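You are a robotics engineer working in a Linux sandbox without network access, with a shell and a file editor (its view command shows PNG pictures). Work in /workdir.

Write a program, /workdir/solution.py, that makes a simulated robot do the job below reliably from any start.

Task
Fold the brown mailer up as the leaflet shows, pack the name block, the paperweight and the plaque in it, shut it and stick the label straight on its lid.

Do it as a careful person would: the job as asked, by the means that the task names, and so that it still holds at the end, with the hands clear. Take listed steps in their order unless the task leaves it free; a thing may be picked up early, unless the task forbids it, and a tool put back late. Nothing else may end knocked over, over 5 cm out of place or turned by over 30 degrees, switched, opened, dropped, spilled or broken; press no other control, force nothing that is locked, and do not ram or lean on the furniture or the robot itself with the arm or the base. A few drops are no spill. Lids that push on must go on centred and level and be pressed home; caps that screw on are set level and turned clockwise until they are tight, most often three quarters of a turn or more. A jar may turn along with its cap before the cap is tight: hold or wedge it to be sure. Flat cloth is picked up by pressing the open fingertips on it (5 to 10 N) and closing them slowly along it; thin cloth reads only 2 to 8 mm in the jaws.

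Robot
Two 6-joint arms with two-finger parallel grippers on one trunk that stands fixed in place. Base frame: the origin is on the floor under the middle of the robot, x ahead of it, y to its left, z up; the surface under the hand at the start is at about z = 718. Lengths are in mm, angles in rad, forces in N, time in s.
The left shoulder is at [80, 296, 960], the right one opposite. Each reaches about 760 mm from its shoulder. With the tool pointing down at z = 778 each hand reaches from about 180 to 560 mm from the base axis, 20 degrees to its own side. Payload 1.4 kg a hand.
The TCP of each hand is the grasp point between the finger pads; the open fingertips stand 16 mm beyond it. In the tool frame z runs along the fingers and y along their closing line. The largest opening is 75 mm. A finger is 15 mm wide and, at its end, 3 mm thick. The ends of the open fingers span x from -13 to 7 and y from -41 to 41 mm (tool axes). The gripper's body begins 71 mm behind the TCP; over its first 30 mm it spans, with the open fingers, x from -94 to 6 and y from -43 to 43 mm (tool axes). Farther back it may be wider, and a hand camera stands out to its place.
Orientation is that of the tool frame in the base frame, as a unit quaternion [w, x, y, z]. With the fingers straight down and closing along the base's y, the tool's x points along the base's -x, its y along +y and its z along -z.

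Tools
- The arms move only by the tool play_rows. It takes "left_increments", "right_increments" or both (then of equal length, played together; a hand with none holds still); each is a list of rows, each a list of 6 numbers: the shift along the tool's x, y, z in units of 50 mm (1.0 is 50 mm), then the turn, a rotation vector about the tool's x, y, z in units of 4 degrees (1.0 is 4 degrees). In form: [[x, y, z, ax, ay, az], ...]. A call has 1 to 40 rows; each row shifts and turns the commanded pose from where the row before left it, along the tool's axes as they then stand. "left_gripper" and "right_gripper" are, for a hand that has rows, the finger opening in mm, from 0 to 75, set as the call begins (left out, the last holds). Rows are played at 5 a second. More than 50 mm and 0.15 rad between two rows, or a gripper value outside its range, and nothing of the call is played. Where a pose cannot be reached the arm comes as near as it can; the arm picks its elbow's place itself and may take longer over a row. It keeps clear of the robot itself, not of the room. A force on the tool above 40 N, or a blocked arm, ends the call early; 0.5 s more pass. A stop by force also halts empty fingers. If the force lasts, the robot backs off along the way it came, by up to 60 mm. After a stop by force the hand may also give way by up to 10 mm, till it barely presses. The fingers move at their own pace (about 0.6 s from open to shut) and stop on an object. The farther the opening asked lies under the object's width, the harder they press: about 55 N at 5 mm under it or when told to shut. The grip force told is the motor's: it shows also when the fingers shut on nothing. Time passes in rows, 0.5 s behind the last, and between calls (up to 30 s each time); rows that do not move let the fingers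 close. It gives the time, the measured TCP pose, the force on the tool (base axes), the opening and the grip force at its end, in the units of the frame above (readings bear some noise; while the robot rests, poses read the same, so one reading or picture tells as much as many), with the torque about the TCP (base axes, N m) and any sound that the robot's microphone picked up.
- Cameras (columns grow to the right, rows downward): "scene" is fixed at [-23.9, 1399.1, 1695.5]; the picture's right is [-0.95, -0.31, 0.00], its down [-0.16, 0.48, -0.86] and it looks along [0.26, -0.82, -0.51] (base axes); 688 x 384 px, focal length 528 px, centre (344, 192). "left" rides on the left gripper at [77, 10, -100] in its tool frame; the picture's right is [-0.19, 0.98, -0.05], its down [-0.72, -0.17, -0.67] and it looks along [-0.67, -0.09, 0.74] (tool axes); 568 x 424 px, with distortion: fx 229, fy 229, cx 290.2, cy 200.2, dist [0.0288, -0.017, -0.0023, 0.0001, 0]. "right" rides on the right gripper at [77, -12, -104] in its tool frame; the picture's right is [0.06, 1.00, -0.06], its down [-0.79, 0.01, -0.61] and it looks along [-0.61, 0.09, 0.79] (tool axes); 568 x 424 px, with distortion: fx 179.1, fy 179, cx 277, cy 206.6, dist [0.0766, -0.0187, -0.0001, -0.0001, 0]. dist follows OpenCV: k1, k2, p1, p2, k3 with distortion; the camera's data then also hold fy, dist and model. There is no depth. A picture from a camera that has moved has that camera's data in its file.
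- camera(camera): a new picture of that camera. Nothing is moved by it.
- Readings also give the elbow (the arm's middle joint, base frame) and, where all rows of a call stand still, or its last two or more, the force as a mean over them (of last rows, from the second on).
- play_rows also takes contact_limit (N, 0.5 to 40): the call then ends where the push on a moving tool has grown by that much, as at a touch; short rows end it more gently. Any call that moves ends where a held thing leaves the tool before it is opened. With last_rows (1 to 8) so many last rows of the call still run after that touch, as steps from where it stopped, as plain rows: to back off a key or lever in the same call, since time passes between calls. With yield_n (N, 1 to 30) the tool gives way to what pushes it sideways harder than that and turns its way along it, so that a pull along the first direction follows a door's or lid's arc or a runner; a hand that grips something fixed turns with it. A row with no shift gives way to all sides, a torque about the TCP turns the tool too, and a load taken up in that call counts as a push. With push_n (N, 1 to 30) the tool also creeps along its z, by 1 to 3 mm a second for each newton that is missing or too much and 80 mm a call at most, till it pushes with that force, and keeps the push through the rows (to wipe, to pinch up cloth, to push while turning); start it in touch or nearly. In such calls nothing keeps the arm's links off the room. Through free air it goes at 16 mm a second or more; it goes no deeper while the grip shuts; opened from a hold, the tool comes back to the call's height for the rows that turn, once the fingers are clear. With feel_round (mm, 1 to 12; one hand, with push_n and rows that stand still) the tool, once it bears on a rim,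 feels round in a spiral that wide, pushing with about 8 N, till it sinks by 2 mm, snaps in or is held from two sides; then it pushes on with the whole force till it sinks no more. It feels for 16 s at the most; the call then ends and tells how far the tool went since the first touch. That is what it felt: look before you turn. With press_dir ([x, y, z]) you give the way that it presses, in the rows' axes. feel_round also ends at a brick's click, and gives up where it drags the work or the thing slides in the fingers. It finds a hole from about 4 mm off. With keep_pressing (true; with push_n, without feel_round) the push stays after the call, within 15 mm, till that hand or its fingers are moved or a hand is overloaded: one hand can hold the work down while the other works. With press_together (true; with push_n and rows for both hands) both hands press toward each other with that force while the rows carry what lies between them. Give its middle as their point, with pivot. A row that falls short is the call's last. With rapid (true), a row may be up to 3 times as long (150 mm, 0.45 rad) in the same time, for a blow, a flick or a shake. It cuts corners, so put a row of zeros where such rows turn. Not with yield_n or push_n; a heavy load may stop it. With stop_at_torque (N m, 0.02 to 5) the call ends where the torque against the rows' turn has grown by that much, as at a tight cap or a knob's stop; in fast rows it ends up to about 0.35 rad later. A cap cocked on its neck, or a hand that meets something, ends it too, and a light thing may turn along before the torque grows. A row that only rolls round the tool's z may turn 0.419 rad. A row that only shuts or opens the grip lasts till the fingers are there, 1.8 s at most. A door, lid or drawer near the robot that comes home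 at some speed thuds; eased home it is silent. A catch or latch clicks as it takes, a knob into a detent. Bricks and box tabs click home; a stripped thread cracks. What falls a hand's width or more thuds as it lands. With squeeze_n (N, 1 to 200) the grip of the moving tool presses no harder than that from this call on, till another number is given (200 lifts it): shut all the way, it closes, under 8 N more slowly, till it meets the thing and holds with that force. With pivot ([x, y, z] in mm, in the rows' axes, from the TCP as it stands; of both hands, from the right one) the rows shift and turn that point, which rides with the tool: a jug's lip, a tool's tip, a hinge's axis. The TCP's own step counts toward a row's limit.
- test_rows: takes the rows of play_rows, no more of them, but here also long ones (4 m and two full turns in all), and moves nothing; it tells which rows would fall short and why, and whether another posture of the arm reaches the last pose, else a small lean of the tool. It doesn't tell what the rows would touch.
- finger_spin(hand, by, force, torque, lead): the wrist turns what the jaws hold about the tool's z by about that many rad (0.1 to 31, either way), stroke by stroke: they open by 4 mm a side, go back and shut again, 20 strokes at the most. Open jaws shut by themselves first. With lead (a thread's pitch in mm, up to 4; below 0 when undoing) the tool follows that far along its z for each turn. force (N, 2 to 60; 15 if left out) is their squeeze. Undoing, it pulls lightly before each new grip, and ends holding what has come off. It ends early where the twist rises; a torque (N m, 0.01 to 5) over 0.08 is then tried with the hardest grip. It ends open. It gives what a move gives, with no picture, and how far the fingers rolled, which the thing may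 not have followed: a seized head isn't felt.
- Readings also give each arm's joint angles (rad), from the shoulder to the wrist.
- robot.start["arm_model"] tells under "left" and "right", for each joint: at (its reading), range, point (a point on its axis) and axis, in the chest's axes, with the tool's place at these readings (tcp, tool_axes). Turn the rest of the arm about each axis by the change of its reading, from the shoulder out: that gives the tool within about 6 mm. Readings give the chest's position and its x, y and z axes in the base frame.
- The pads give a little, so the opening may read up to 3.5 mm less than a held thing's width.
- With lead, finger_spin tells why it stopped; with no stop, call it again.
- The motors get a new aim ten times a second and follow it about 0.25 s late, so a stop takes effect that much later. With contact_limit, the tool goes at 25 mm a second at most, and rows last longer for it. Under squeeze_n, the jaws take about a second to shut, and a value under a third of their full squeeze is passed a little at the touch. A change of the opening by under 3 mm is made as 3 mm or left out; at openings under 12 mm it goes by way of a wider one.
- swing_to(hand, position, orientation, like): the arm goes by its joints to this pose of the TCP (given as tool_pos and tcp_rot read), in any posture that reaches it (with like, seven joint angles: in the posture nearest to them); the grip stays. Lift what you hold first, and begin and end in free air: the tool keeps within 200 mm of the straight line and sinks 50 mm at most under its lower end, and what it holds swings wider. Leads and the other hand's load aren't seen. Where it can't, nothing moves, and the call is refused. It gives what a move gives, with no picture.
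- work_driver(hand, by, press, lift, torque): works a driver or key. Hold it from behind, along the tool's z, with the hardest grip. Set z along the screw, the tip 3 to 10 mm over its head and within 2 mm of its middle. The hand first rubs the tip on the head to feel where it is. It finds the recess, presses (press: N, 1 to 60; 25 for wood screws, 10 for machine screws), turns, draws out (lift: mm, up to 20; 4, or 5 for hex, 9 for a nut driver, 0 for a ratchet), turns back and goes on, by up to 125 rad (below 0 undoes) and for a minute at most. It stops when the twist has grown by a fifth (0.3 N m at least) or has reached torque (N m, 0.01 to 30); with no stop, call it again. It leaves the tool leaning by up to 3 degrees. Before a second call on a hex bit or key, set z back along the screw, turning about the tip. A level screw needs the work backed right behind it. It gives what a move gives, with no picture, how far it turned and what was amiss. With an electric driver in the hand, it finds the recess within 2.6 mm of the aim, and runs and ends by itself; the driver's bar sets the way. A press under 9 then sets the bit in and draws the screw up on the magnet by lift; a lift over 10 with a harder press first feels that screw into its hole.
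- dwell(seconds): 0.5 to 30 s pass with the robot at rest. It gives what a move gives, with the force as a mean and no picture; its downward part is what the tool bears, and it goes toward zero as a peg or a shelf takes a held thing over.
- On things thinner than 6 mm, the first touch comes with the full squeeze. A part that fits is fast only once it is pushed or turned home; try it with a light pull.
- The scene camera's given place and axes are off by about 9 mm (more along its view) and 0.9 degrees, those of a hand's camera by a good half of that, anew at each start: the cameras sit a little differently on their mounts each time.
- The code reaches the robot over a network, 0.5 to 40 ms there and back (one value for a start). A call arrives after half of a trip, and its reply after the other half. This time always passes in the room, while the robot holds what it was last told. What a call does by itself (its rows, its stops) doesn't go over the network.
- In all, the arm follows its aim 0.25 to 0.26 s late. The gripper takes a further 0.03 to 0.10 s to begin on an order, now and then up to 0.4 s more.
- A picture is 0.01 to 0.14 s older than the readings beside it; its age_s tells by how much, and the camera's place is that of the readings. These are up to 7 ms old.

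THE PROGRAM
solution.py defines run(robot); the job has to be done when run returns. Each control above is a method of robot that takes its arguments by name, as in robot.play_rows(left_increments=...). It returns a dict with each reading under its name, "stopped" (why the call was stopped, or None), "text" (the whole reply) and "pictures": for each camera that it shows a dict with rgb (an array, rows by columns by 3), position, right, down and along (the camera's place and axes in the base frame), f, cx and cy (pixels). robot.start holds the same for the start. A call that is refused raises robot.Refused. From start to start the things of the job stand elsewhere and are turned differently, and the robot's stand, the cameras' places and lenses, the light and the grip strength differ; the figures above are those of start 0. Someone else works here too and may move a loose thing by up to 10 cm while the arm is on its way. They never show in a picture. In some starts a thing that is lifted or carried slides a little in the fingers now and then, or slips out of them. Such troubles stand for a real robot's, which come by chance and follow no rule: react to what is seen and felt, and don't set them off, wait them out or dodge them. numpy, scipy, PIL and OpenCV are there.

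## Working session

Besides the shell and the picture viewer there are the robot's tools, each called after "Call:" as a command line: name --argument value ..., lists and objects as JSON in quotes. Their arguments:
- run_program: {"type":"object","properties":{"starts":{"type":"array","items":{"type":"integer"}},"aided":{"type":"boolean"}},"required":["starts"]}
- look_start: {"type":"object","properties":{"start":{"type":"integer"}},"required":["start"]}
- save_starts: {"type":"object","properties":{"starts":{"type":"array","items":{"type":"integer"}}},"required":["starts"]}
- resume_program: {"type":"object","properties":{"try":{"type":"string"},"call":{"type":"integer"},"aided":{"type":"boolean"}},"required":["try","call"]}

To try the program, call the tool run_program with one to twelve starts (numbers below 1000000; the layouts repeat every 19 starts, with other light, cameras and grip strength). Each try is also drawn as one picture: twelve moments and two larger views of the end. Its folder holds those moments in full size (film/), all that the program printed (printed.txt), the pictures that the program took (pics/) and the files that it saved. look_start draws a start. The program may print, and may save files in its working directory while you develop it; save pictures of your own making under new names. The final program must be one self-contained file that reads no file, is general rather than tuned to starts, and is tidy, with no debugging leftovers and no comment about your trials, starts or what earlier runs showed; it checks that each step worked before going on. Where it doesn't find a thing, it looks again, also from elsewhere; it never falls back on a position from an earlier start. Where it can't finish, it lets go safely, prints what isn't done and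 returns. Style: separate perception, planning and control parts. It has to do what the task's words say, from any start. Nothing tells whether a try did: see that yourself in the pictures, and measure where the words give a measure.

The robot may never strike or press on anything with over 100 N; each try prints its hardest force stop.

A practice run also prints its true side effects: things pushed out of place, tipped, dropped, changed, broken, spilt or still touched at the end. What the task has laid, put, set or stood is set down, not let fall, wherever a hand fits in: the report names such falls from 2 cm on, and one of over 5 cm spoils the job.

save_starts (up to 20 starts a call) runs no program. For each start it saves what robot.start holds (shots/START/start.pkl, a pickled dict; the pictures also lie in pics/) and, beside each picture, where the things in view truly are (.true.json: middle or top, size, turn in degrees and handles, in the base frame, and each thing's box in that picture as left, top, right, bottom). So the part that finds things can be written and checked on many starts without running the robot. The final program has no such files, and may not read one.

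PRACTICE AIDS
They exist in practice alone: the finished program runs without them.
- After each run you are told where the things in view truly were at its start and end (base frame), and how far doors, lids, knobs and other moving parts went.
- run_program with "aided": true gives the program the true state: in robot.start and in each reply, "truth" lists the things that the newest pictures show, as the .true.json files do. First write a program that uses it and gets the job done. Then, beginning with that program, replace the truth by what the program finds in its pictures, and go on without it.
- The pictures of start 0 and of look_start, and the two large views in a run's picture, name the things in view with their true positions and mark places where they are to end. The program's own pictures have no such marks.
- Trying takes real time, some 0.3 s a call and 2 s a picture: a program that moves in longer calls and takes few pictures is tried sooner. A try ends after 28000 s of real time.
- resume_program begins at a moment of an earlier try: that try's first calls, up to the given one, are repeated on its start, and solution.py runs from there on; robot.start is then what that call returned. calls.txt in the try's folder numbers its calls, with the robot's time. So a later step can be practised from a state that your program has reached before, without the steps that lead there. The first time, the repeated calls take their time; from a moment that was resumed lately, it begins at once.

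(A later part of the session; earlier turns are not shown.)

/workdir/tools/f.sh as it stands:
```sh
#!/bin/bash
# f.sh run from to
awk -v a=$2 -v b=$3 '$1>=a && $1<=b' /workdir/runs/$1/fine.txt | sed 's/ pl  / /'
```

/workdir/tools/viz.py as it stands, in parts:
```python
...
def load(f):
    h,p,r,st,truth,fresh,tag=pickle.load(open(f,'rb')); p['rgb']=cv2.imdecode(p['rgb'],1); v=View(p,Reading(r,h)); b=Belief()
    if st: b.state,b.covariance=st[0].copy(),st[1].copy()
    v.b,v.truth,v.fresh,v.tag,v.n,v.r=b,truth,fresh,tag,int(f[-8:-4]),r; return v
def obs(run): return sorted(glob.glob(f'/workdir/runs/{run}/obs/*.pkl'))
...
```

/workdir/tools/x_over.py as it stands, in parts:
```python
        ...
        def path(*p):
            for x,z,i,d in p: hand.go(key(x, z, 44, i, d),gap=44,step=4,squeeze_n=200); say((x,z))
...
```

View /workdir/runs/144_start513/film.png

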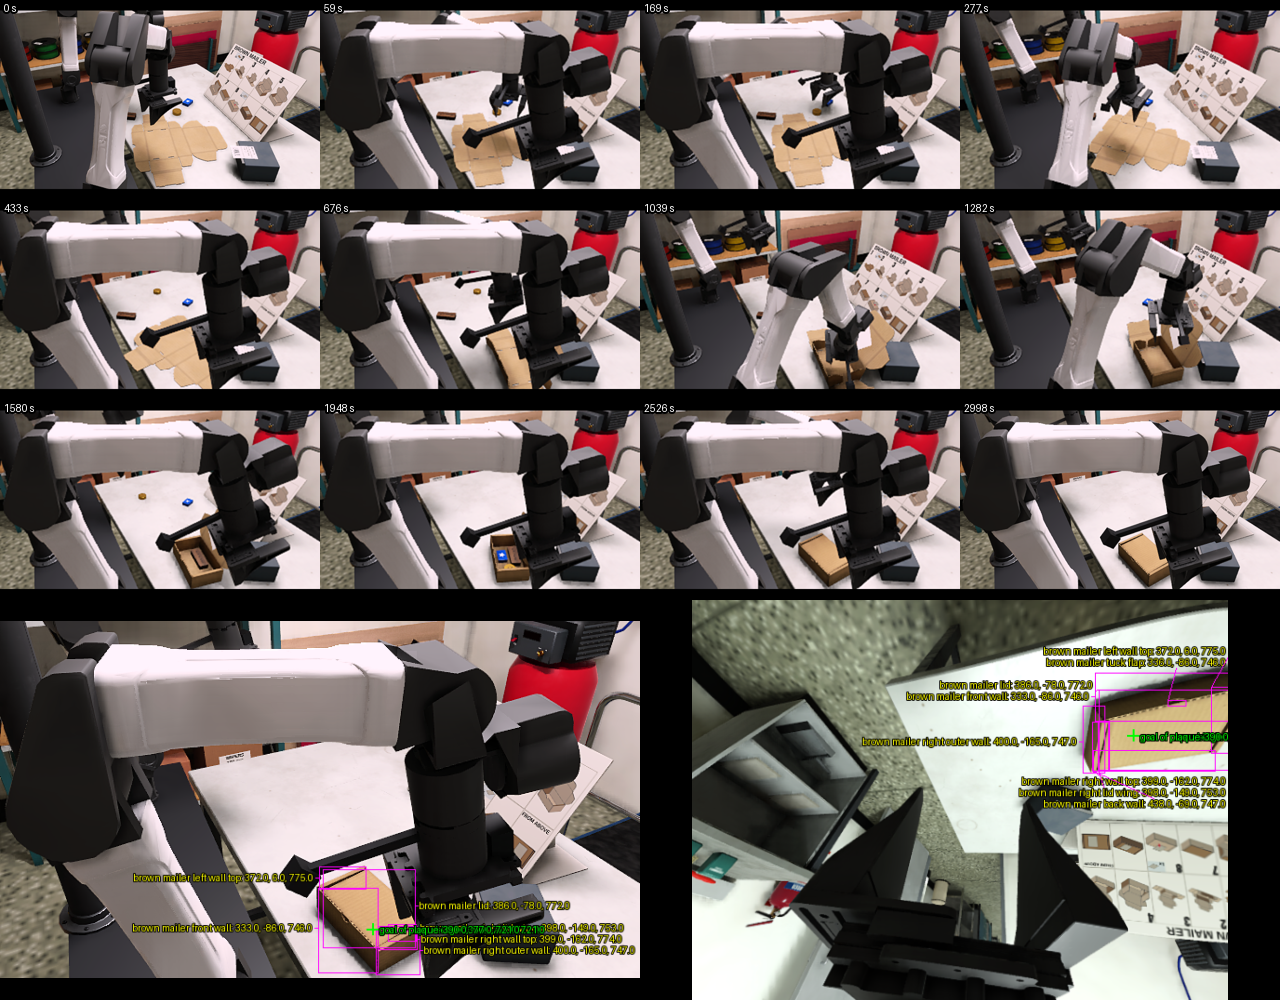

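```bash
cd /workdir && export OMP_NUM_THREADS=1; cat > tools/t_lab.py <<'E'
import sys,glob; sys.path.insert(0,'/workdir/tools')
from viz import *
run=sys.argv[1]
last=None
for f in sorted(glob.glob(f'/workdir/runs/{run}/obs/*.pkl')):
    v=load(f)
    if last is None: print([k for k in vars(v)])
    last=v
    break
E
python tools/t_lab.py 144_start513; cat tools/viz.py | head -40; ls runs/144_start513/obs | tr '\n' ' ' | cut -c1-1200; tools/f.sh 144_start513 253 285 | cut -c1-150
```

```text
['reading', 'hand', 'rgb', 'focal', 'centre', 'distortion', 'mount', 'white', 'tone', 'card', 'b', 'truth', 'fresh', 'tag', 'n', 'r']
import sys,pickle,glob,time,json; sys.path.insert(0,'/workdir/src')
from belief import *
np.set_printoptions(precision=1,suppress=True,linewidth=200)
def layout(i):
    T={}
    for f in glob.glob(f'/workdir/shots/{i}/**/*.true.json',recursive=True):
        d=json.load(open(f)); d=d if isinstance(d,list) else d.get('things',d)
        for t in d: T[t['name']]=t
    return T
def draw(b,v,k=1.,text='',all=False):
    im=cv2.resize(v.rgb.astype(np.uint8),None,fx=k,fy=k,interpolation=cv2.INTER_CUBIC)
    e=outline(v,b.camera(v),panel_frames(b.box,b.angles))
    for p,o in zip(e.pixel,e.on_card): 
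        x,y=np.round((p+.5)*k-.5).astype(int); im[y:y+2,x:x+2]=(255,0,0) if o else (0,0,255)
    im=np.ascontiguousarray(im[::-1,::-1]); cv2.putText(im,text,(3,16),0,.55,(255,0,0),2); return im
def sheet(ims,cols,name='a'):
    h=max(i.shape[0] for i in ims); w=max(i.shape[1] for i in ims); rows=-(-len(ims)//cols); o=np.zeros((rows*h,cols*w,3),np.uint8)
    for k,i in enumerate(ims): o[k//cols*h:k//cols*h+i.shape[0],k%cols*w:k%cols*w+i.shape[1]]=i
    cv2.imwrite(f'/workdir/v/{name}.png',o[...,::-1])
def load(f):
    h,p,r,st,truth,fresh,tag=pickle.load(open(f,'rb')); p['rgb']=cv2.imdecode(p['rgb'],1); v=View(p,Reading(r,h)); b=Belief()
    if st: b.state,b.covariance=st[0].copy(),st[1].copy()
    v.b,v.truth,v.fresh,v.tag,v.n,v.r=b,truth,fresh,tag,int(f[-8:-4]),r; return v
def obs(run): return sorted(glob.glob(f'/workdir/runs/{run}/obs/*.pkl'))
SURVEYS=[d.split('/')[-1] for d in sorted(glob.glob('/workdir/runs/08[01]_start*'))]
def true_frame(t): return level([*t['centre'][:2],t['yaw']],t['centre'][2])
def gauge(b,truth): return b.box@inv(true_frame(truth['brown mailer']))
0005.pkl 0008.pkl 0010.pkl 0012.pkl 0014.pkl 0016.pkl 0019.pkl 0022.pkl 0025.pkl 0027.pkl 0029.pkl 0031.pkl 0033.pkl 0035.pkl 0038.pkl 0040.pkl 0042.pkl 0044.pkl 0046.pkl 0048.pkl 0051.pkl 0053.pkl 0055.pkl 0073.pkl 0075.pkl 0078.pkl 0080.pkl 0086.pkl 0102.pkl 0104.pkl 0107.pkl 0109.pkl 0114.pkl 0119.pkl 0128.pkl 0144.pkl 0146.pkl 0149.pkl 0151.pkl 0157.pkl 0169.pkl 0171.pkl 0174.pkl 0176.pkl 0182.pkl 0187.pkl 0214.pkl 0216.pkl 0219.pkl 0221.pkl 0226.pkl 0231.pkl 0244.pkl 0246.pkl 0249.pkl 0251.pkl 0256.pkl 0272.pkl 0274.pkl 0277.pkl 0279.pkl 0284.pkl 0289.pkl 0301.pkl 0303.pkl 0306.pkl 0308.pkl 0314.pkl 0319.pkl 0331.pkl 0333.pkl 0336.pkl 0338.pkl 0343.pkl 0348.pkl 0360.pkl 0362.pkl 0365.pkl 0367.pkl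 0372.pkl 0377.pkl 0389.pkl 0391.pkl 0394.pkl 0396.pkl 0402.pkl 0407.pkl 0426.pkl 0428.pkl 0431.pkl 0433.pkl 0438.pkl 0443.pkl 0462.pkl 0464.pkl 0467.pkl 0469.pkl 0475.pkl 0484.pkl 0495.pkl 0497.pkl 0500.pkl 0502.pkl 0508.pkl 0513.pkl 0544.pkl 0546.pkl 0549.pkl 0551.pkl 0556.pkl 0561.pkl 0592.pkl 0594.pkl 0597.pkl 0599.pkl 0604.pkl 0607.pkl 0609.pkl 0627.pkl 0629.pkl 0632.pkl 0634.pkl 0639.pkl 0641.pkl 0643.pkl 0649.pkl 0651.pkl 0654.pkl 0656.pkl 0661.pkl 0663.pkl 0665.pkl 0684.pkl 068
253 sw 
254 r[2,73,151] d[2,0,0] F[-2,-1,1] g32
255 r[27,-57,74] d[-2,-1,2] F[-3,-2,-1] g32
257 r[28,-57,27] d[0,-1,0] F[5,5,1] g32
258 r[28,-58,27] d[-1,-1,1] F[2,2,1] g3/34 f83
259 r[28,-58,27] d[-1,-1,1] F[2,2,1] g3/33
260 r[26,-55,27] d[-2,-1,-1] F[-5,-4,-2] g3/33 b82 x414 y20 yaw-158
261 r[27,-55,28] d[-1,0,0] F[-5,-1,0] g3/33 y-5 yaw-146
262 r[28,-56,28] d[-2,0,0] F[-4,-1,0] g3/34 x416 y-28 yaw-135
263 r[28,-55,28] d[-2,1,0] F[-3,1,0] g3/34 y-52 yaw-123
264 r[29,-55,28] d[-2,0,1] F[-4,2,0] g3/34 y-75 yaw-112
265 r[29,-56,28] d[-2,0,0] F[-2,2,0] g3/34 b80 y-99 yaw-100
266 r[29,-55,27] d[0,-1,0] F[-2,1,0] g3/34 x414
267 r[29,-57,28] d[1,-2,-1] F[0,-1,-1] g22
268 r[39,-59,90] d[0,0,-1] F[-2,0,-1] g22
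269 sw 
270 sw 
271 r[59,-50,202] d[2,-1,-1] F[-1,1,0] g75
273 r[91,27,203] d[0,-2,0] F[1,-3,-1] g75
275 r[274,-105,288] d[0,-2,0] F[-1,2,1] g75
276 l[-31,-62,204] d[2,1,1] F[-3,-3,-2] g75
278 l[-75,-29,204] d[1,1,1] F[2,2,1] g75
280 sw 
281 sw 
282 l[-76,-29,204] d[1,1,1] F[-2,-4,-2] g50
283 l[-26,3,32] d[0,1,1] F[0,2,0] g50
285 l[-26,1,1] d[0,-1,0] F[-2,-3,12] g50
```

```bash
cd /workdir && cat src/planner.py
```

```text
from steps import *

# ======================================================================================================
# Planning: where the mailer has to lie for each step, and how it gets there
# ======================================================================================================

PLACES = grid(np.arange(220, 561, 20), np.arange(-260, 321, 20), np.arange(-180, 180, 10))
PLACE_STEP, PLACE_UNITS = PLACES[1, 1, 1] - PLACES[0, 0, 0], np.array([1, 1, 200 * DEG])
NEIGHBOURS = grid(*[(-1, 0, 1)] * 3)
STRIDES = norm(NEIGHBOURS * PLACE_STEP * PLACE_UNITS)
LID_ACTIONS = fold_back, bend_wing, crimp_wing, bend_tuck, shut_lid
AMPLE, MOVE_COST, NEVER = 20, 200, 1e6


class Ghost:
    """Stands in for a hand, and only notes where an action would take it."""

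    def __init__(self, angles):
        self.angles, self.track, self.gap = angles, [], 0

    def reach(self, key, gap=None):
        self.go(key, gap=gap)

    def go(self, *keys, gap=None, **_):
        self.gap = self.gap if gap is None else gap
        self.track += [(key, self.gap) for key in keys]

    def grip(self, *_):
        self.gap = 0

    def miss(self):
        return np.zeros(3)

    def __getattr__(self, _):
        return lambda *_: None


def rehearse(role, angles):
    """The keys of a role that differ enough to need a check each, with the fingers' gap; the last one first."""
    ghost = Ghost(angles if role.mirror > 0 else swap_sides(angles))
    role.act(ghost)
    traits = np.array([np.r_[apply(key.pose, [fingertip(), -WRIST_TO_TCP]).ravel(), 4 * key.force, gap]
                       for key, gap in ghost.track])
    chosen = [len(traits) - 1]
    while (distance := norm(traits[:, None] - traits[chosen]).min(1)).max() > 35:
        chosen.append(distance.argmax())
    return [ghost.track[i] for i in chosen]


def open_lid(angles):
    """The lid with its flaps as solids in the mailer's frame, while it stands up."""
    if angles.get('back', 0) < 60 or angles['lid'] > 60:
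        return []
    return [panel for name, panel in zip(NAMES, panel_solids(np.eye(4), angles)) if hangs_on(name, 'lid')]


def nearest_cell(place):
    offsets = PLACES - place
    offsets[..., 2] = wrap(offsets[..., 2])
    return np.unravel_index(norm(offsets * PLACE_UNITS).argmin(), PLACES.shape[:3])


def descend(start, cost, toll):
    """The path of places along which the cost falls most steeply."""
    cell, moves = nearest_cell(start), NEIGHBOURS.reshape(-1, 3).astype(int)
    path = [np.r_[PLACES[cell][:2], start[2] + wrap(PLACES[cell][2] - start[2])]]
    while True:
        around = (cell + moves) % cost.shape
        onward = (cost + toll)[tuple(around.T)] + STRIDES.ravel()
        if onward.min() > cost[cell] + .01:
            break
        cell = tuple(around[onward.argmin()])
        path.append(path[-1] + moves[onward.argmin()] * PLACE_STEP)
    path = np.array([start, *path[1:-1], path[-1]])
    path[1:-1] = (path[:-2] + path[1:-1] + path[2:]) / 3
    return resample(path, norm(np.diff(path, axis=0) * PLACE_UNITS), 12)


def alike(name, places):
    """For each place of an item, those that can't be told from it."""
    return places[..., None, :] + np.outer(np.arange(0, 360, 180 if ITEMS[name].corner_count == 4 else 20), Z)


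class Planner:
    def __init__(self, scene):
        self.scene, self.belief = scene, scene.belief
        self.known_maps = {}

    def role_ease(self, role, angles, origins, solids=None):
        """The room to spare (mm; below 0: impossible) for a role at many origins, and its postures there."""
        ease, postures, orders = np.full(len(origins), float(AMPLE)), [], []
        for key, gap in rehearse(role, angles):
            live, (q, asked) = ease > 0, np.zeros((2, len(origins), 6))
            T, force = placed(key, origins[live], role.mirror)
            q[live], margin = inverse(role.hand, T)
            asked[live] = loaded(role.hand, q[live], force) - self.belief.joint_errors(role.hand)
            margin = np.minimum(margin, np.minimum(asked - LIMITS[0], LIMITS[1] - asked)[live].min(-1) - .03)
            tips = apply(T, [fingertip()])[:, 0]
            borne = np.where(tips[:, 2] < self.belief.table + 5, self.scene.over_table(tips) - 8 - gap / 2, AMPLE)
            ease[live] = np.min([ease[live], 150 * margin, borne], 0)
            postures.append((q, gap))
            orders.append(asked)
        lid = [] if role.action in LID_ACTIONS else open_lid(angles)
        for (q, gap), asked in zip(postures, orders):
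            live = ease > 0
            centres, radii = balls(role.hand, q[live], gap)
            above = (centres[..., 2] - radii)[:, 2 * len(FINGER_BALLS):].min(-1) - self.belief.table
            ease[live] = np.min([ease[live], clearance(centres, radii, solids or self.scene.fixtures()) - 5, 3 * above,
                                 clearance(*balls(role.hand, asked[live], gap), TRUNK) - 6,
                                 clearance(apply(np.linalg.inv(origins[live]), centres), radii, lid) + 10], 0)
        return ease, postures

    def way_eases(self, ways, angles, origins, enough=np.inf):
        """The room to spare for each way (one role, or a worker and a holder) at each origin."""
        known = {role: self.role_ease(role, angles, origins) for role in {role for way in ways for role in way}}
        eases = np.array([np.min([known[role][0] for role in way], 0) for way in ways])
        served = np.zeros(len(origins), bool)
        for ease, (worker, *holders) in zip(eases, ways):
            ease[served] = 0
            for holder, (q, gap) in product(holders, known[worker][1]):
                live, (held, held_gap) = ease > 0, known[holder][1][0]
                if live.any():
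                    distance = apart(balls(worker.hand, q[live], gap), balls(holder.hand, held[live], held_gap))
                    ease[live] = np.minimum(ease[live], 3 * distance)
            served |= ease > enough
        return eases

    def best_way(self, ways, tried):
        """The easiest way as things stand now, or None; ways that have been tried count for less."""
        eases = self.way_eases(ways, self.belief.angles, self.belief.box[None])[:, 0]
        merit = np.minimum(eases, 6 + eases / 10) - [risk_of(way) + 2 * tried[way] for way in ways]
        return ways[np.where(eases > 0, merit, -NEVER).argmax()] if eases.max() > 0 else None

    def mailer_rim(self, places, angles):
        points = folded(panel_frames(np.eye(4), angles), EDGE_PANEL, EDGE_POINT)[EDGE_BEYOND < 0]
        return apply(level(places, self.belief.box[2, 3]), points[::4])

    def maps(self, step, angles):
        """For all places: the mailer's distance from fixtures and from falling, and the step's least risk."""
        if step.name not in self.known_maps:
            boxes = level(PLACES, self.belief.box[2, 3])
            room = np.minimum(clearance(self.mailer_rim(PLACES, angles), 0, self.scene.fixtures()),
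                              self.scene.over_table(apply(boxes, corners(np.array([150, 90, 0])))).min(-1))
            ways, risk = sorted(step.ways, key=risk_of), np.full(room.shape, NEVER)
            eases = self.way_eases(ways, angles, boxes[room > 10], 6).T
            risks = [risk_of(way) for way in ways] + 8 * (6 - eases).clip(0)
            risk[room > 10] = np.where(eases > 1, risks, NEVER).min(1)
            self.known_maps[step.name] = room, risk
        return self.known_maps[step.name]

    def itinerary(self, steps):
        """Paths for the mailer: one to a place that suits the first step, then those that later steps need."""
        angles, stages, items = self.belief.angles, [], dict(zip(self.scene.items, self.scene.item_solids()))
        self.known_maps.pop(steps[0].name, None)
        for step in steps:
            room, risk = self.maps(step, angles)
            if step is steps[0] and step.subject in items:
                risk = risk + (130 - clearance(self.mailer_rim(PLACES, angles), 0, [items[step.subject]])).clip(0) / 3
            stages.append((room, risk, MOVE_COST * (5 if angles['lid'] > 60 else 1)))
            angles = {**angles, **step.result}
        if stages[0][1].min() >= NEVER:
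            raise Setback(f'there is no room to {steps[0].name}')
        rim_points = self.mailer_rim(PLACES, self.belief.angles)
        crowding = sum(clearance(rim_points, 0, [item]) < 15 for item in items.values())
        ahead, tables = np.zeros(PLACES.shape[:3]), []
        for room, risk, move_cost in reversed(stages):
            doubt = 1 - ndimage.uniform_filter((risk < 12) * 1., 3, mode=('constant', 'constant', 'wrap'))
            there = ahead + 20 * risk + 300 * doubt + 2 * np.clip(35 - room, 0, None)
            toll = 25 * crowding + 10 * np.clip(20 - room, 0, None) + 1
            toll[[0, -1]] = toll[:, [0, -1]] = NEVER
            via = there
            for _ in range(40):
                via = np.minimum(via, ndimage.grey_erosion(via + toll, structure=-STRIDES, mode='wrap'))
            ahead = np.minimum(there, via + move_cost) - there.min()
            tables.insert(0, (via, toll, there > via + move_cost))
        place, paths = self.belief.state[PLACE], []
        for cost, toll, worth_moving in tables:
            if not paths or worth_moving[nearest_cell(place)]:
                paths.append(descend(place, cost, toll))
                place = paths[-1][-1]
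        return paths

    def best_handle(self, path, tried, busy):
        """The number and role of the hold that gets the mailer farthest along a path, and that part of it."""
        boxes, angles = level(path, self.belief.box[2, 3]), self.belief.angles
        options = []
        for number, handle in enumerate(handles(angles)):
            ease = self.role_ease(handle.role, angles, boxes)[0]
            count = np.r_[ease > 3, False].argmin()
            if count > 1 and handle.role.hand not in busy:
                tips = placed(rehearse(handle.role, angles)[0][0], boxes[:count], handle.role.mirror).pose[:, :3, 3]
                twist = handle.drag * abs(np.diff(path[:count, 2])) * DEG
                grip = np.minimum(1, (norm(np.diff(tips, axis=0)) + 1) / (twist + 1)).sum()
                options.append((grip * .6 ** tried[number] + ease[:count].min() / AMPLE, number, handle, count))
        if not options:
            raise Setback('neither hand can move the mailer')
        _, number, handle, count = max(options, key=lambda option: option[0])
        return number, handle.role, path[:count]

    def sweep(self, way, path):
        """The balls that cover the arms in the postures of a way, at all places of a path."""
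        angles, boxes = self.belief.angles, level(path, self.belief.box[2, 3])
        return [balls(role.hand, q, gap) for role in way for q, gap in self.role_ease(role, angles, boxes)[1]]

    def items_in_the_way(self, swept, path):
        """The loose things that the arms or the mailer would touch."""
        names = []
        for name, item in zip(self.scene.items, self.scene.item_solids()):
            distances = clearance(self.mailer_rim(path, self.belief.angles), 0, [item])
            if distances.min() < min(distances[0] - 5, 8) or min(clearance(*arm, [item]).min() for arm in swept) < 5:
                names.append(name)
        return names

    def surroundings(self, name):
        """The solids that a hand has to keep clear of while it gets an item."""
        panels = panel_solids(self.belief.box, self.belief.angles)
        return (self.scene.fixtures() + self.scene.item_solids(but=name)
                + [panel for panel in panels if panel[0][2, 3] > self.belief.table + 8])

    def pick_eases(self, name, putter, places):
        """The room to spare for taking or leaving an item at some places, held as a role that sets it down."""
        origins = level(places.reshape(-1, 3), self.belief.table)
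        picker = Role(putter.hand, 1, pick_up, putter.arguments[0])
        return self.role_ease(picker, {}, origins, self.surroundings(name))[0].reshape(places.shape[:-1])

    def best_pick(self, name, putters):
        """Of some roles that set an item down, the one for which it is easiest to get, and its place; or None."""
        places = alike(name, self.scene.items[name])
        eases = np.array([self.pick_eases(name, putter, places) for putter in putters])
        putter, place = np.unravel_index(eases.argmax(), eases.shape)
        return (putters[putter], places[place]) if eases.max() > 1 else None

    def distance_from_mailer(self, spots, places):
        shadow = folded(panel_frames(np.eye(4), self.belief.angles), FACE_PANEL, FACE_POINT)[::3]
        return spatial.KDTree(apply(level(places, 0), shadow)[..., :2].reshape(-1, 2)).query(spots[:, :2])[0]

    def best_parking(self, name, packers, paths, swept):
        """A role that puts an item aside, and the places from and to which it takes it; or None.

        The new place is clear of the arms and of the first path; if it can be, also of the other paths, and handy
        for a packer."""
        spots = self.scene.spots(25)
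        spots = np.c_[spots, np.full(len(spots), self.belief.table + 10)]
        others = self.scene.fixtures() + self.scene.item_solids(but=name)
        spots = spots[np.min([self.scene.over_table(spots), clearance(spots[:, None], 0, others),
                              self.distance_from_mailer(spots, paths[0])], 0) > 55]
        site = np.eye(4), ITEMS[name].size[[0, 0, 2]] / 2
        for centres, radii in swept:
            spots = spots[clearance(centres - spots[:, None, None], radii, [site]).min(-1) > 12]
        places = spots[:, None] * [1, 1, 0] + np.outer(np.arange(0, 360, 20), Z)
        starts = alike(name, self.scene.items[name])
        handy = np.max([self.pick_eases(name, packer, places) for packer in packers], 0).clip(0, 12)
        handy = np.max([np.roll(handy, round(yaw / 20), 1) for yaw in (starts - starts[0])[:, 2]], 0)
        merit = (self.distance_from_mailer(spots, np.vstack(paths))[:, None].clip(0, 170) + 6 * handy
                 + clearance(spots[:, None], 0, others)[:, None].clip(0, 120) / 2
                 - norm((places - starts[0])[..., :2]) / 10)
        options = []
        for putter in parking_roles(name):
            taking = self.pick_eases(name, putter, starts)
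            if taking.max() > 1 and (leaving := self.pick_eases(name, putter, places)).max(initial=0) > 6:
                worth = np.where(leaving > 6, merit + 2 * leaving, -NEVER) + 5 * taking.max() - 10 * putter.risk
                options.append((worth.max(), putter, starts[taking.argmax()], places.reshape(-1, 3)[worth.argmax()]))
            if len(options) == 8:
                break
        return max(options, key=lambda option: option[0])[1:] if options else None

    def best_slide(self, name):
        """For an item that no hand can take where it lies, a role that draws it to where one can; or None."""
        item, place, solids = ITEMS[name], self.scene.items[name], self.surroundings(name)
        origin = level(place, self.belief.table)
        ways = np.array([np.zeros(3), *(60 * heading(azimuth) for azimuth in range(0, 360, 30))])
        places = place + ways @ origin[:3, :3].T
        grasps = sum(self.pick_eases(name, putter, alike(name, places)).max(1) > 1 for putter in parking_roles(name))
        rims = apply(level(places, self.belief.table + 10), rim(corners(item.size, item.corner_count), 10)[0])
        merits = grasps * (np.minimum(clearance(rims, 0, solids), self.scene.over_table(rims).min(-1)) > 10)
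        if grasps[0] or not merits.any():
            return None
        sliders = [Role(hand, 1, slide, item.size[2], leaning(toward, lean, toward + roll), ways[merits.argmax()])
                   for lean, roll, toward, hand in product((15, 30, 45), (0, 90, -90, 180), range(0, 360, 30), HANDS)]
        return next((role for role in sliders if self.role_ease(role, {}, origin[None], solids)[0][0] > 3), None)

    def peelings(self):
        """For each hand, swing and camera side that allow it, the role that takes the label off its feeder."""
        origin, solids = self.scene.label_frame[None], self.scene.fixtures(False)
        eases = {role: self.role_ease(role, {}, origin, solids)[0][0] for hand in HANDS
                 for role in roles(hand, 1, peel_label, (0, 20, -20, 35, 45), (1, -1), (27, 17, 37, 47, 55))}
        enough = np.clip(max(eases.values()) - 2, 0, 8)
        return {label_hold(role): role for role in reversed(eases) if eases[role] > enough}
```

```bash
cd /workdir && export OMP_NUM_THREADS=1; cat > tools/t_lab.py <<'E'
import sys,glob; sys.path.insert(0,'/workdir/tools')
from viz import *
run=sys.argv[1]
last=None
for f in obs(run):
    h,p,r,st,truth,fresh,tag=pickle.load(open(f,'rb'))
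    k=[n for n in truth if 'label' in n and 'feeder' not in n]
    if not k: continue
    t=truth[k[0]]; c=np.r_[t['centre'],t['yaw']]
    if last is None or abs(c-last).max()>1.5: print(f[-8:-4],k[0],c,t.get('size'),k[0] in fresh, truth['brown mailer']['centre'],truth['brown mailer']['yaw']); last=c
E
python tools/t_lab.py 144_start513 | head -30; sed -n 1,110p src/things.py
```

```text
0005 label [ 557. -175.  793. -118.] [60.0, 80.0, 0.0] True [348.0, 55.0, 719.0] -104.0
0214 label [ 438.  -24.  825. -126.] [60.0, 80.0, 0.0] True [405.0, 54.0, 719.0] -165.0
0272 label [ 504. -102.  823.  -57.] [60.0, 80.0, 0.0] True [414.0, -100.0, 719.0] -99.0
0331 label [ 517. -105.  819.  -52.] [60.0, 80.0, 0.0] True [414.0, -101.0, 719.0] -99.0
0389 label [ 520. -105.  817.  -51.] [60.0, 80.0, 0.0] True [415.0, -100.0, 719.0] -99.0
0495 label [ 504. -101.  826.  -58.] [60.0, 80.0, 0.0] True [420.0, -103.0, 719.0] -97.0
0544 label [496. -96. 827. -62.] [60.0, 80.0, 0.0] True [420.0, -99.0, 719.0] -97.0
0592 label [490. -99. 828. -65.] [60.0, 80.0, 0.0] True [416.0, -102.0, 719.0] -97.0
0740 label [484. -98. 828. -64.] [60.0, 80.0, 0.0] True [411.0, -102.0, 719.0] -97.0
0799 label [468. -91. 828. -77.] [60.0, 80.0, 0.0] True [395.0, -79.0, 719.0] -110.0
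0835 label [469. -93. 828. -77.] [60.0, 80.0, 0.0] True [396.0, -79.0, 719.0] -110.0
0872 label [466. -86. 830. -86.] [60.0, 80.0, 0.0] True [401.0, -76.0, 719.0] -109.0
0909 label [466. -82. 830. -89.] [60.0, 80.0, 0.0] True [403.0, -75.0, 719.0] -108.0
0935 label [433. -55. 830. -60.] [60.0, 80.0, 0.0] True [374.0, -78.0, 719.0] -80.0
0988 label [435. -54. 830. -59.] [60.0, 80.0, 0.0] True [375.0, -78.0, 719.0] -79.0
1006 label [436. -57. 830. -63.] [60.0, 80.0, 0.0] True [378.0, -80.0, 719.0] -80.0
1024 label [438. -57. 830. -62.] [60.0, 80.0, 0.0] True [379.0, -80.0, 719.0] -80.0
1041 label [421. -47. 767.  10.] [60.0, 80.0, 0.0] True [379.0, -80.0, 719.0] -80.0
1066 label [ 380.  -53.  739. -171.] [60.0, 80.0, 0.0] True [386.0, -78.0, 719.0] -81.0
from belief import *

# ======================================================================================================
# Perception: the table, the leaflet, the label feeder and the things to be packed
# ======================================================================================================


def is_plain(tone):
    return (abs(warmth(tone)) < .25) & (tone[..., 1] > -.8)


def is_bright(tone):
    return (warmth(tone) < .35) & (tone[..., 1] > -.45)


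def shade(tone):
    """How much darker each pixel is than its brightest surroundings."""
    return ndimage.black_tophat(tone[..., 2], 45)


def is_paper(tone):
    return (shade(tone) < .25) & (tone[..., 1] > -.7)


def is_drawing(tone):
    return (shade(tone) > .45) & (warmth(tone) > .2) & (tone[..., 2] + shade(tone) > -.7) & (tone[..., 0] > -2)


def is_slate(tone):
    return (abs(warmth(tone) + .25) < .3) & (abs(tone[..., 1] + 1.6) < 1)


def is_blue(tone):
    return warmth(tone) < -.6


def is_gold(tone):
    return (tone[..., 1] - tone[..., 2] > .62) & (tone[..., 0] > tone[..., 1]) | (tone[..., 0] > .3)


def is_brown(tone):
    red, green, blue = np.moveaxis(tone, -1, 0)
    return (red - blue > .2) & (red - green > .7 * (green - blue)) & (green < -.7) & (red > -3.1)


def corners(size, count=4):
    """The outline of a rectangle, or of a circle."""
    if count == 4:
        return np.array([(1, 1, 0), (-1, 1, 0), (-1, -1, 0), (1, -1, 0)]) * size / 2
    return np.array([heading(azimuth) for azimuth in np.arange(count) * 360 / count]) * size / 2


def rim(outline, step):
    """Points along an outline, and their outward normals."""
    samples = [(a + share * (b - a), np.cross(unit(b - a), Z)) for a, b in zip(outline, np.roll(outline, -1, 0))
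               for share in np.linspace(0, 1, int(norm(b - a) / step) + 3)[1:-1]]
    return tuple(map(np.array, zip(*samples)))


Item = namedtuple('Item', 'size corner_count colour')
ITEMS = {'name block': Item(np.array([86, 34, 18.]), 4, is_brown),
         'plaque': Item(np.array([50, 34, 16.]), 4, is_blue),
         'paperweight': Item(np.array([42, 42, 16.]), 20, is_gold)}
LABEL_SIZE, FEEDER_HEIGHT = np.array([60, 80, 0.]), 75
FEEDER_PATTERN = [(is_bright, grid([-20, 20], [-2, 14, 30], [FEEDER_HEIGHT])),
                  (is_slate, grid([-46, 46], [0, 25, 50], [FEEDER_HEIGHT])),
                  (is_slate, grid([-46, 0, 46], [58, 88], [FEEDER_HEIGHT])),
                  (is_plain, grid([-40, 0, 40], [120], [FEEDER_HEIGHT]))]
LEAFLET_FACE = frame(turn(0, 55 * DEG), (0, 0, 132))
LEAFLET_PATTERN = [(colour, apply(LEAFLET_FACE, grid(np.arange(-2, 3) * 81, [height], [2])))
                   for colour, height in ((is_paper, -142), (is_drawing, -93), (is_paper, -14), (is_drawing, 40))]


def item_pattern(item):
    def is_ground(tone):
        return (is_plain(tone + 1.3) | is_card(tone)) & ~item.colour(tone)

    inner, _ = rim(corners(item.size - 14, item.corner_count), 20)
    outer, _ = rim(corners(item.size + 24, item.corner_count), 30)
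    return [(item.colour, inner + item.size[2] * np.array([[Z], [Z / 3]])), (is_ground, outer + item.size[2] * Z / 2)]


def seek(belief, views, pattern, spots, yaws, step):
    """The place on the table where a pattern of coloured points shows best, and how well."""
    sights, panels = [], panel_frames(belief.box, belief.angles)
    for view in views:
        free = 1 - silhouette(view, belief.camera(view), panels, np.flatnonzero(panels[:, 2, 2] < .9))
        sights.append((view, belief.camera(view), [
            cv2.GaussianBlur((colour(view.tone) * free).astype(np.float32), (0, 0), 1.2) for colour, _ in pattern]))

    def score(places):
        total, frames = np.zeros(len(places)), level(places, belief.table)
        for view, camera, maps in sights:
            shares = np.ones(len(places))
            for shown, (_, points) in zip(maps, pattern):
                live = shares > 0
                if live.any():
                    pixels = view.project(camera, apply(frames[live], points.reshape(-1, 3)))
                    shares[live] *= sample(shown, pixels).mean(1)
                    shares[shares < .1] = 0
            total += shares
        return total

    places = (np.c_[spots.reshape(-1, 2), np.zeros(spots.size // 2)][:, None] + np.outer(yaws, Z)).reshape(-1, 3)
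    scores = np.concatenate([score(some) for some in np.array_split(places, len(places) // 20000 + 1)])
    steps = np.linspace(-1, 1, 7)
    places = (places[scores.argsort()[-12:], None] + grid(step * steps, step * steps, 9 * steps).reshape(-1, 3))
    scores = score(places.reshape(-1, 3))
    return places.reshape(-1, 3)[scores.argmax()], scores.max()
```

```bash
cd /workdir && sed -n 110,258p src/things.py; cat src/steps.py
```

```text
def find_table(belief, views):
    """The corners of the plain surface round the mailer, as far as the pictures agree on it."""
    cells = grid(np.arange(-100, 900, 8), np.arange(-800, 800, 8), [belief.table])[:, :, 0]

    def round_mailer(mask):
        parts = ndimage.label(ndimage.binary_opening(mask, iterations=3))[0]
        near = np.bincount(parts[(parts > 0) & (norm(cells - belief.box[:3, 3]) < 350)], minlength=parts.max() + 1)
        return near[parts] > 100

    votes = np.zeros(cells.shape[:2])
    for view in views:
        pixels = view.project(belief.camera(view), cells)
        plain = round_mailer(sample(is_plain(view.tone - .1).astype(np.float32), pixels) > .9)
        votes += np.where(plain, 1, -.25 * view.contains(pixels))
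    return cv2.convexHull(cells[round_mailer(votes > .3), :2].astype(np.float32))[:, 0]


def fit_rim(view, camera, T, points, normals, suits, spread, reaches=(10, 5, 3)):
    """Moves a frame till a rim in it lies on edges whose two tones suit. Gives it and the share that does."""
    twist, spread = np.zeros(6), spread * TWIST_UNITS
    for reach in reaches:
        pixels, ahead, beyond = (view.project(camera, apply(nudged(T, twist * spread), points + offset))
                                 for offset in (0, np.cross(Z, normals), normals))
        across = square_to(ahead - pixels, beyond - pixels)
        offsets, misfit, near, far = find_edges(view, pixels, across, np.zeros(len(points)), reach, 3)
        offset, found = best_edges(offsets, misfit, suits(near, far) & view.contains(pixels)[:, None])

        def errors(trial):
            moved = view.project(camera, apply(nudged(T, trial * spread), points))
            return (dot(moved - pixels, across) - offset)[found]

        twist = optimize.least_squares(lambda trial: np.r_[np.tanh(errors(trial) * 2 / reach) * reach, trial],
                                       twist).x
    return nudged(T, twist * spread), (abs(errors(twist)) < 1.3).sum() / len(points)


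def measure_item(belief, view, item, places):
    """An item's frame from its silhouette in a near picture, and the share of that which was found."""
    def suits(near, far):
        coloured = item.colour(near) & ~item.colour(far) & (far[..., 1] > -2.3)
        return (coloured | (near[..., 1] < far[..., 1] - .3)) & (norm(near - far) > .45)

    camera, (points, normals) = belief.camera(view), rim(corners(item.size, item.corner_count), 5)
    fits = []
    for T, height in product(level(places, belief.table), (0, -6, 6)):
        ray = T[:3, 3] - camera[:3, 3]
        T = shift(*ray * height / ray[2]) @ T
        silhouette = points + np.outer(dot(apply(inv(T), camera[:3, 3]) - points, normals) < 0, item.size * Z)
        T, share = fit_rim(view, camera, T, silhouette, normals, suits, (10, 10, 4, .5, .5, 20))
        probes = view.project(camera, apply(T, [points + item.size * Z - 3 * normals, silhouette + 4 * normals]))
        colour = item.colour(sample(view.tone, probes)).mean(1) @ [1, -1]
        fits.append((level(place_of(T), T[2, 3]), (share + colour) / 2 - ((T[2, 3] - belief.table) / 40) ** 2))
    return max(fits, key=lambda fit: fit[1])


def measure_label(belief, view, T):
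    """The label's frame from its edges, and the share of them that was found."""
    def suits(near, far):
        return (abs(warmth(near)) < .3) & (near[..., 2] > far[..., 2] + .3)

    camera, edges = belief.camera(view), rim(corners(LABEL_SIZE), 4)
    return max((fit_rim(view, camera, T @ shift(x, y, 0), *edges, suits, (10, 10, 4, 1, 1, 10))
                for x, y in product((0, -8, 8), (0, -8, 8, -16, 16))), key=lambda fit: fit[1])


class Scene:
    """What is known of the things round the mailer."""

    def __init__(self, belief):
        self.belief = belief
        self.table = self.leaflet = self.feeder = None
        self.items, self.held, self.intent = {}, None, {}

    @property
    def label_frame(self):
        return level(self.feeder, self.belief.table + FEEDER_HEIGHT)

    def over_table(self, points):
        """How far points lie inside the table's edge."""
        sides = unit(np.roll(self.table, -1, 0) - self.table)
        inward = sides[:, ::-1] * [-1, 1]
        return (points[..., :2] @ inward.T - dot(self.table, inward)).min(-1)

    def fixtures(self, with_feeder=True):
        solids = list(TRUNK)
        if self.leaflet is not None:
            face = level(self.leaflet, self.belief.table) @ LEAFLET_FACE
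            solids.append(solid(face, (-225, -170, -150), (225, 170, 10)))
        if self.feeder is not None and with_feeder:
            foot = level(self.feeder, self.belief.table)
            solids += [solid(foot, (-64, -20, -50), (64, 106, FEEDER_HEIGHT)),
                       solid(foot, (-34, -44, FEEDER_HEIGHT - 10), (34, 0, FEEDER_HEIGHT))]
        return solids

    def item_solids(self, but=None):
        return [solid(level(place, self.belief.table), *ITEMS[name].size * [(-.5, -.5, -2), (.5, .5, 1)])
                for name, place in self.items.items() if name != but]

    def hidden(self, eye, points):
        """Which points the mailer or a fixture hides from an eye."""
        behind_card = card_depth(panel_frames(self.belief.box, self.belief.angles), eye, points, -1) < 1
        return behind_card | (clearance(np.linspace(eye, points, 20, axis=1), 0, self.fixtures()) < 0)

    def in_mailer(self, name):
        return panel_at(*place_of(inv(self.belief.box) @ level(self.items[name], 0))[:2]) == 0

    def meant_shape(self):
        """The mailer's shape if the last action, whose outcome is not yet seen, did as it was meant to."""
        return np.r_[self.intent.get('place', self.belief.shape[:3]),
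                     [self.intent.get(name, angle) for name, angle in self.belief.angles.items()]]

    def obstacles(self):
        if self.table is None:
            return TRUNK + [solid(np.eye(4), (-900, -900, 0), (900, 900, self.belief.table + 90))]
        solids = [solid(np.eye(4), (-900, -900, 0), (900, 900, self.belief.table))]
        for shape in np.linspace(self.belief.shape, self.meant_shape(), 3 if self.intent else 1):
            solids += panel_solids(level(shape[:3], self.belief.box[2, 3]), folds_of(shape))
        return solids + self.fixtures() + self.item_solids(but=self.held)

    def spots(self, step):
        spots = grid(np.arange(0, 900, step), np.arange(-750, 750, step)).reshape(-1, 2)
        return spots[self.over_table(spots) > -120]

    def find_fixtures(self, views, enough):
        self.table = find_table(self.belief, views)
        leaflet, shown = seek(self.belief, views, LEAFLET_PATTERN, self.spots(20), np.arange(-160, -19, 10), 20)
        self.leaflet = leaflet if shown > enough else None
        return self.find_feeder(views, 1.5 * enough) and self.leaflet is not None

    def find_feeder(self, views, enough):
        place, shown = seek(self.belief, views, FEEDER_PATTERN, self.spots(12), np.arange(-180, 180, 15), 12)
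        if shown > enough:
            self.feeder = place
        return shown > enough

    def find_item(self, name, views, spots=None):
        item, spots = ITEMS[name], self.spots(8) if spots is None else spots.reshape(-1, 2)
        if self.leaflet is not None:
            x, y = ((spots - self.leaflet[:2]) @ turn(2, self.leaflet[2] * DEG)[:2, :2]).T
            spots = spots[(y < -100) | (abs(x) > 300 + .7 * y)]
        if not len(spots):
            return False
        place, shown = seek(self.belief, views, item_pattern(item), spots,
                            np.arange(0, 720 / item.corner_count, 15), 8)
        if shown > .3:
            self.items[name] = place
        return shown > .3
from loads import *

# ======================================================================================================
# Planning: the steps of the job, and the ways in which each can be done
# ======================================================================================================

Step = namedtuple('Step', 'name subject least result ways needs most', defaults=[(), {}])
Handle = namedtuple('Handle', 'role drag')
# For each item: its spot in the mailer, the closing direction, the lean, and the cameras' sides with tilts.
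PACKING = {'name block': ((-20, 24), -90, 20, ((-1, 0), (-1, 15), (1, 15), (1, 30), (-1, 30))),
           'paperweight': ((43, -3), -90, 10, ((1, 0), (1, 15), (-1, 15), (-1, 25))),
           'plaque': ((-22, -17), 0, 0, ((-1, 30), (-1, 38)))}


class Role:
    """What one hand does in a step; risk tells how far that is from the preferred way to do it."""

    def __init__(self, hand, mirror, action, *arguments, risk=0):
        self.hand, self.mirror, self.action, self.arguments, self.risk = hand, mirror, action, arguments, risk

    def act(self, actor):
        self.action(actor, *self.arguments)


def roles(hand, mirror, action, *choices):
    """An action with every combination of its arguments, which are listed from the preferred one on."""
    return [Role(hand, mirror, action, *(value for _, value in picks), risk=sum(rank for rank, _ in picks))
            for picks in product(*map(enumerate, choices))]


def risk_of(way):
    return sum(role.risk for role in way)


def wall_ways(action, point, leans, force):
    """One hand works on the front or the back wall while the other pins the floor down."""
    ways = []
    for hand, mirror in product(HANDS, (1, -1)):
        holders = [role for camera in (1, -1) for role in roles(
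            OTHER[hand], mirror, pin, [point], [across(-90, lean, camera, tilt) for lean, tilt in leans], [force])]
        ways += product(roles(hand, mirror, action, (0, 15, 30)), holders)
    return ways


def side_steps(hand):
    """The steps for the side of the mailer that this hand has before it."""
    mirror, other = -SIDE[hand], OTHER[hand]
    pinning = [(25, 0)], [leaning(toward, lean, toward) for toward, lean in (
        (-15, 35), (-35, 35), (0, 35), (-15, 22), (-50, 25))], [16], [50]
    on_floor = roles(other, -mirror, pin, *pinning)
    on_front = roles(other, -mirror, grip_wall, [(50, -53.5, 27)], [leaning(0, lean, 0) for lean in (45, 35, 55)], [9])
    upright = roles(other, -mirror, pin_upright, (20, 10), *pinning) if hand == 'right' else on_floor

    def step(name, least, result, action, choices, holders, subject=None):
        least, result = ({f'{hand} {part}': angle for part, angle in folds.items()} for folds in (least, result))
        return Step(name.format(hand), subject, least, result, list(product(roles(hand, mirror, action, *choices),
                                                                            holders)))

    rolling = step('roll the {} side in', {'outer': 85, 'inner': 85},
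                   dict.fromkeys(('outer', 'top', 'inner', 'front ear', 'back ear'), 90),
                   fold_side, ((0, 15), (28, 20)), upright, 'tabs')
    rolling.result.update(front=90, back=90)
    bending = step('bend the {} wing', {'wing': 44}, {'wing': 55}, bend_wing, [(50, 65)], on_front)
    crimping = step('crimp the {} wing', {'wing': 84}, {'wing': 92}, crimp_wing, [(65, 55)], on_front)
    return ([step(f'fold the {{}} {end} ear', {f'{end} ear': 66}, {f'{end} ear': 85}, fold_ear,
                  ([end], [leaning(toward, 49, camera + roll) for roll in (0, 20)]), on_floor)
             for end, toward, camera in (('front', -10, -125), ('back', -30, -133))],
            [step('raise the {} side', {'outer': 22}, {'outer': 38}, raise_side, ((0, 15), (50, 44, 38)), on_floor)],
            [rolling], [bending, crimping._replace(needs=[bending])])


def packing_step(name):
    spot, toward, lean, styles = PACKING[name]
    return Step(f'pack the {name}', name, {}, {},
                [(Role(hand, 1, set_down, item_grasp(name, toward, *style), np.r_[spot, HALF_CARD], lean),)
                 for hand, style in product(HANDS, styles)])


def packers_of(name):
    return [role for role, in packing_step(name).ways]


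def parking_roles(name):
    """The roles that can put an item aside, from the surest on."""
    towards = (90, 0) if ITEMS[name].size[0] < 60 else [90]
    ends = (0, 1, -1) if ITEMS[name].corner_count == 4 else [0]
    return sorted((Role(hand, 1, set_down, item_grasp(name, toward, 1, tilt, end, lean), np.zeros(3), 0,
                        risk=abs(tilt) / 15 + 5 * abs(end) + abs(lean))
                   for hand, toward, tilt, end, lean in product(
                       HANDS, towards, (0, 20, 32, 40, 47, 55, -12, -28), ends, (0, 10, -10))),
                  key=lambda role: role.risk)


def label_hold(role):
    """The hand, swing and camera side with which a role holds the label."""
    return role.hand, *role.arguments[:2]


def label_steps(peelings):
    def pressers(hand, action):
        return [Role(hand, 1, action, leaning(toward, lean, toward))
                for lean, toward in product((30, 45), 90 + SIDE[hand] * np.array([90, 55, 120]))]

    layers = [Role(hand, 1, lay_label, swing, camera, slope, risk=(abs(swing) + slope) / 10)
              for (hand, swing, camera), slope in product(peelings, (42, 52))]
    holders = {hand: pressers(OTHER[hand], press_label) for hand in HANDS}
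    return [Step('stick the label on', 'label', {}, {},
                 [(holder, layer) for layer in layers for holder in holders[layer.hand]]),
            Step('press the label down', 'glue', {}, {},
                 [(role,) for hand in HANDS for role in pressers(hand, smooth_label)])]


def job_steps(peelings):
    """All steps in their order, given the roles by which the label can be had from its feeder."""
    walls = [Step('pry the front wall up', None, {'front': 11}, {'front': 20},
                  wall_ways(pry_front, (40, 30), [(-20, 0), (-20, 20)], 22)),
             Step('fold the back wall', None, {'back': 68},
                  {'back': 85, 'lid': -18, 'right back ear': -12, 'left back ear': -12},
                  wall_ways(fold_back, (10, -38), list(product([16], (0, 15, 30))), 20)),
             Step('fold the front wall', None, {'front': 72},
                  {'front': 85, 'right front ear': -16, 'left front ear': -16},
                  wall_ways(fold_front, (40, 14), list(product((0, -6, 6), (20, 35, 50))), 18))]
    ears, outsides, insides, wings = (right + left for right, left in zip(side_steps('right'), side_steps('left')))
    tuck_ways = [way for hand in HANDS for way in product(
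        roles(hand, -SIDE[hand], bend_tuck, (45, 60)),
        roles(OTHER[hand], SIDE[hand], grip_wall, [(50, -53.5, 27)], [leaning(0, lean, 0) for lean in (45, 55)], [9]))]
    flaps = [*wings, Step('bend the tuck flap', None, {'tuck': 45}, {'tuck': 58, 'lid': -10}, tuck_ways,
                          most={'lid': 36})]
    return [*walls, *ears, *outsides, *insides, *map(packing_step, PACKING), *flaps,
            Step('shut the lid', None, {'lid': 85}, {'lid': 92, 'tuck': 88},
                 [(role,) for hand in HANDS for role in roles(hand, -SIDE[hand], shut_lid, (15, 30))], flaps),
            *label_steps(peelings)]


def handles(angles):
    """The holds by which one hand can move the mailer; drag tells how hard they make it to turn on the spot."""
    def pressing(point, towards, drag, gap=75):
        return [Handle(role, drag) for hand, mirror in product(HANDS, (1, -1)) for role in roles(
            hand, mirror, pin, [point], [leaning(toward, lean, toward) for lean in (12, 32) for toward in towards],
            [19], [gap])]

    if angles['lid'] > 60:
        return pressing((0, 0, 55), (0, -45, -90, 45), 350)
    if angles['front'] > 60:
        return [Handle(role, 0) for hand, mirror in product(HANDS, (1, -1)) for role in roles(
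            hand, mirror, grip_wall, [apply(panel_frame('front', angles), (30, -81, 0))],
            [across(-90, 92 - angles['front'], 1, tilt) for tilt in (0, 20, 40)], [0])]
    y, gap = (-10, 60) if angles['back'] > 40 else (0, 64)
    holds = pressing((176, y), (0, 25, -25, 180), 110, gap) + pressing((115, y * 1.4), (0, 25, -25, 180), 120, gap)
    if angles['back'] + angles['lid'] < 5:
        holds += pressing((0, 81), (90, 65, -65, -90), 250) + pressing((0, 236), (90, 70, -70, -90), 180)
        holds += pressing((0, 0), (0, 45, -45), 350)
    return holds
```

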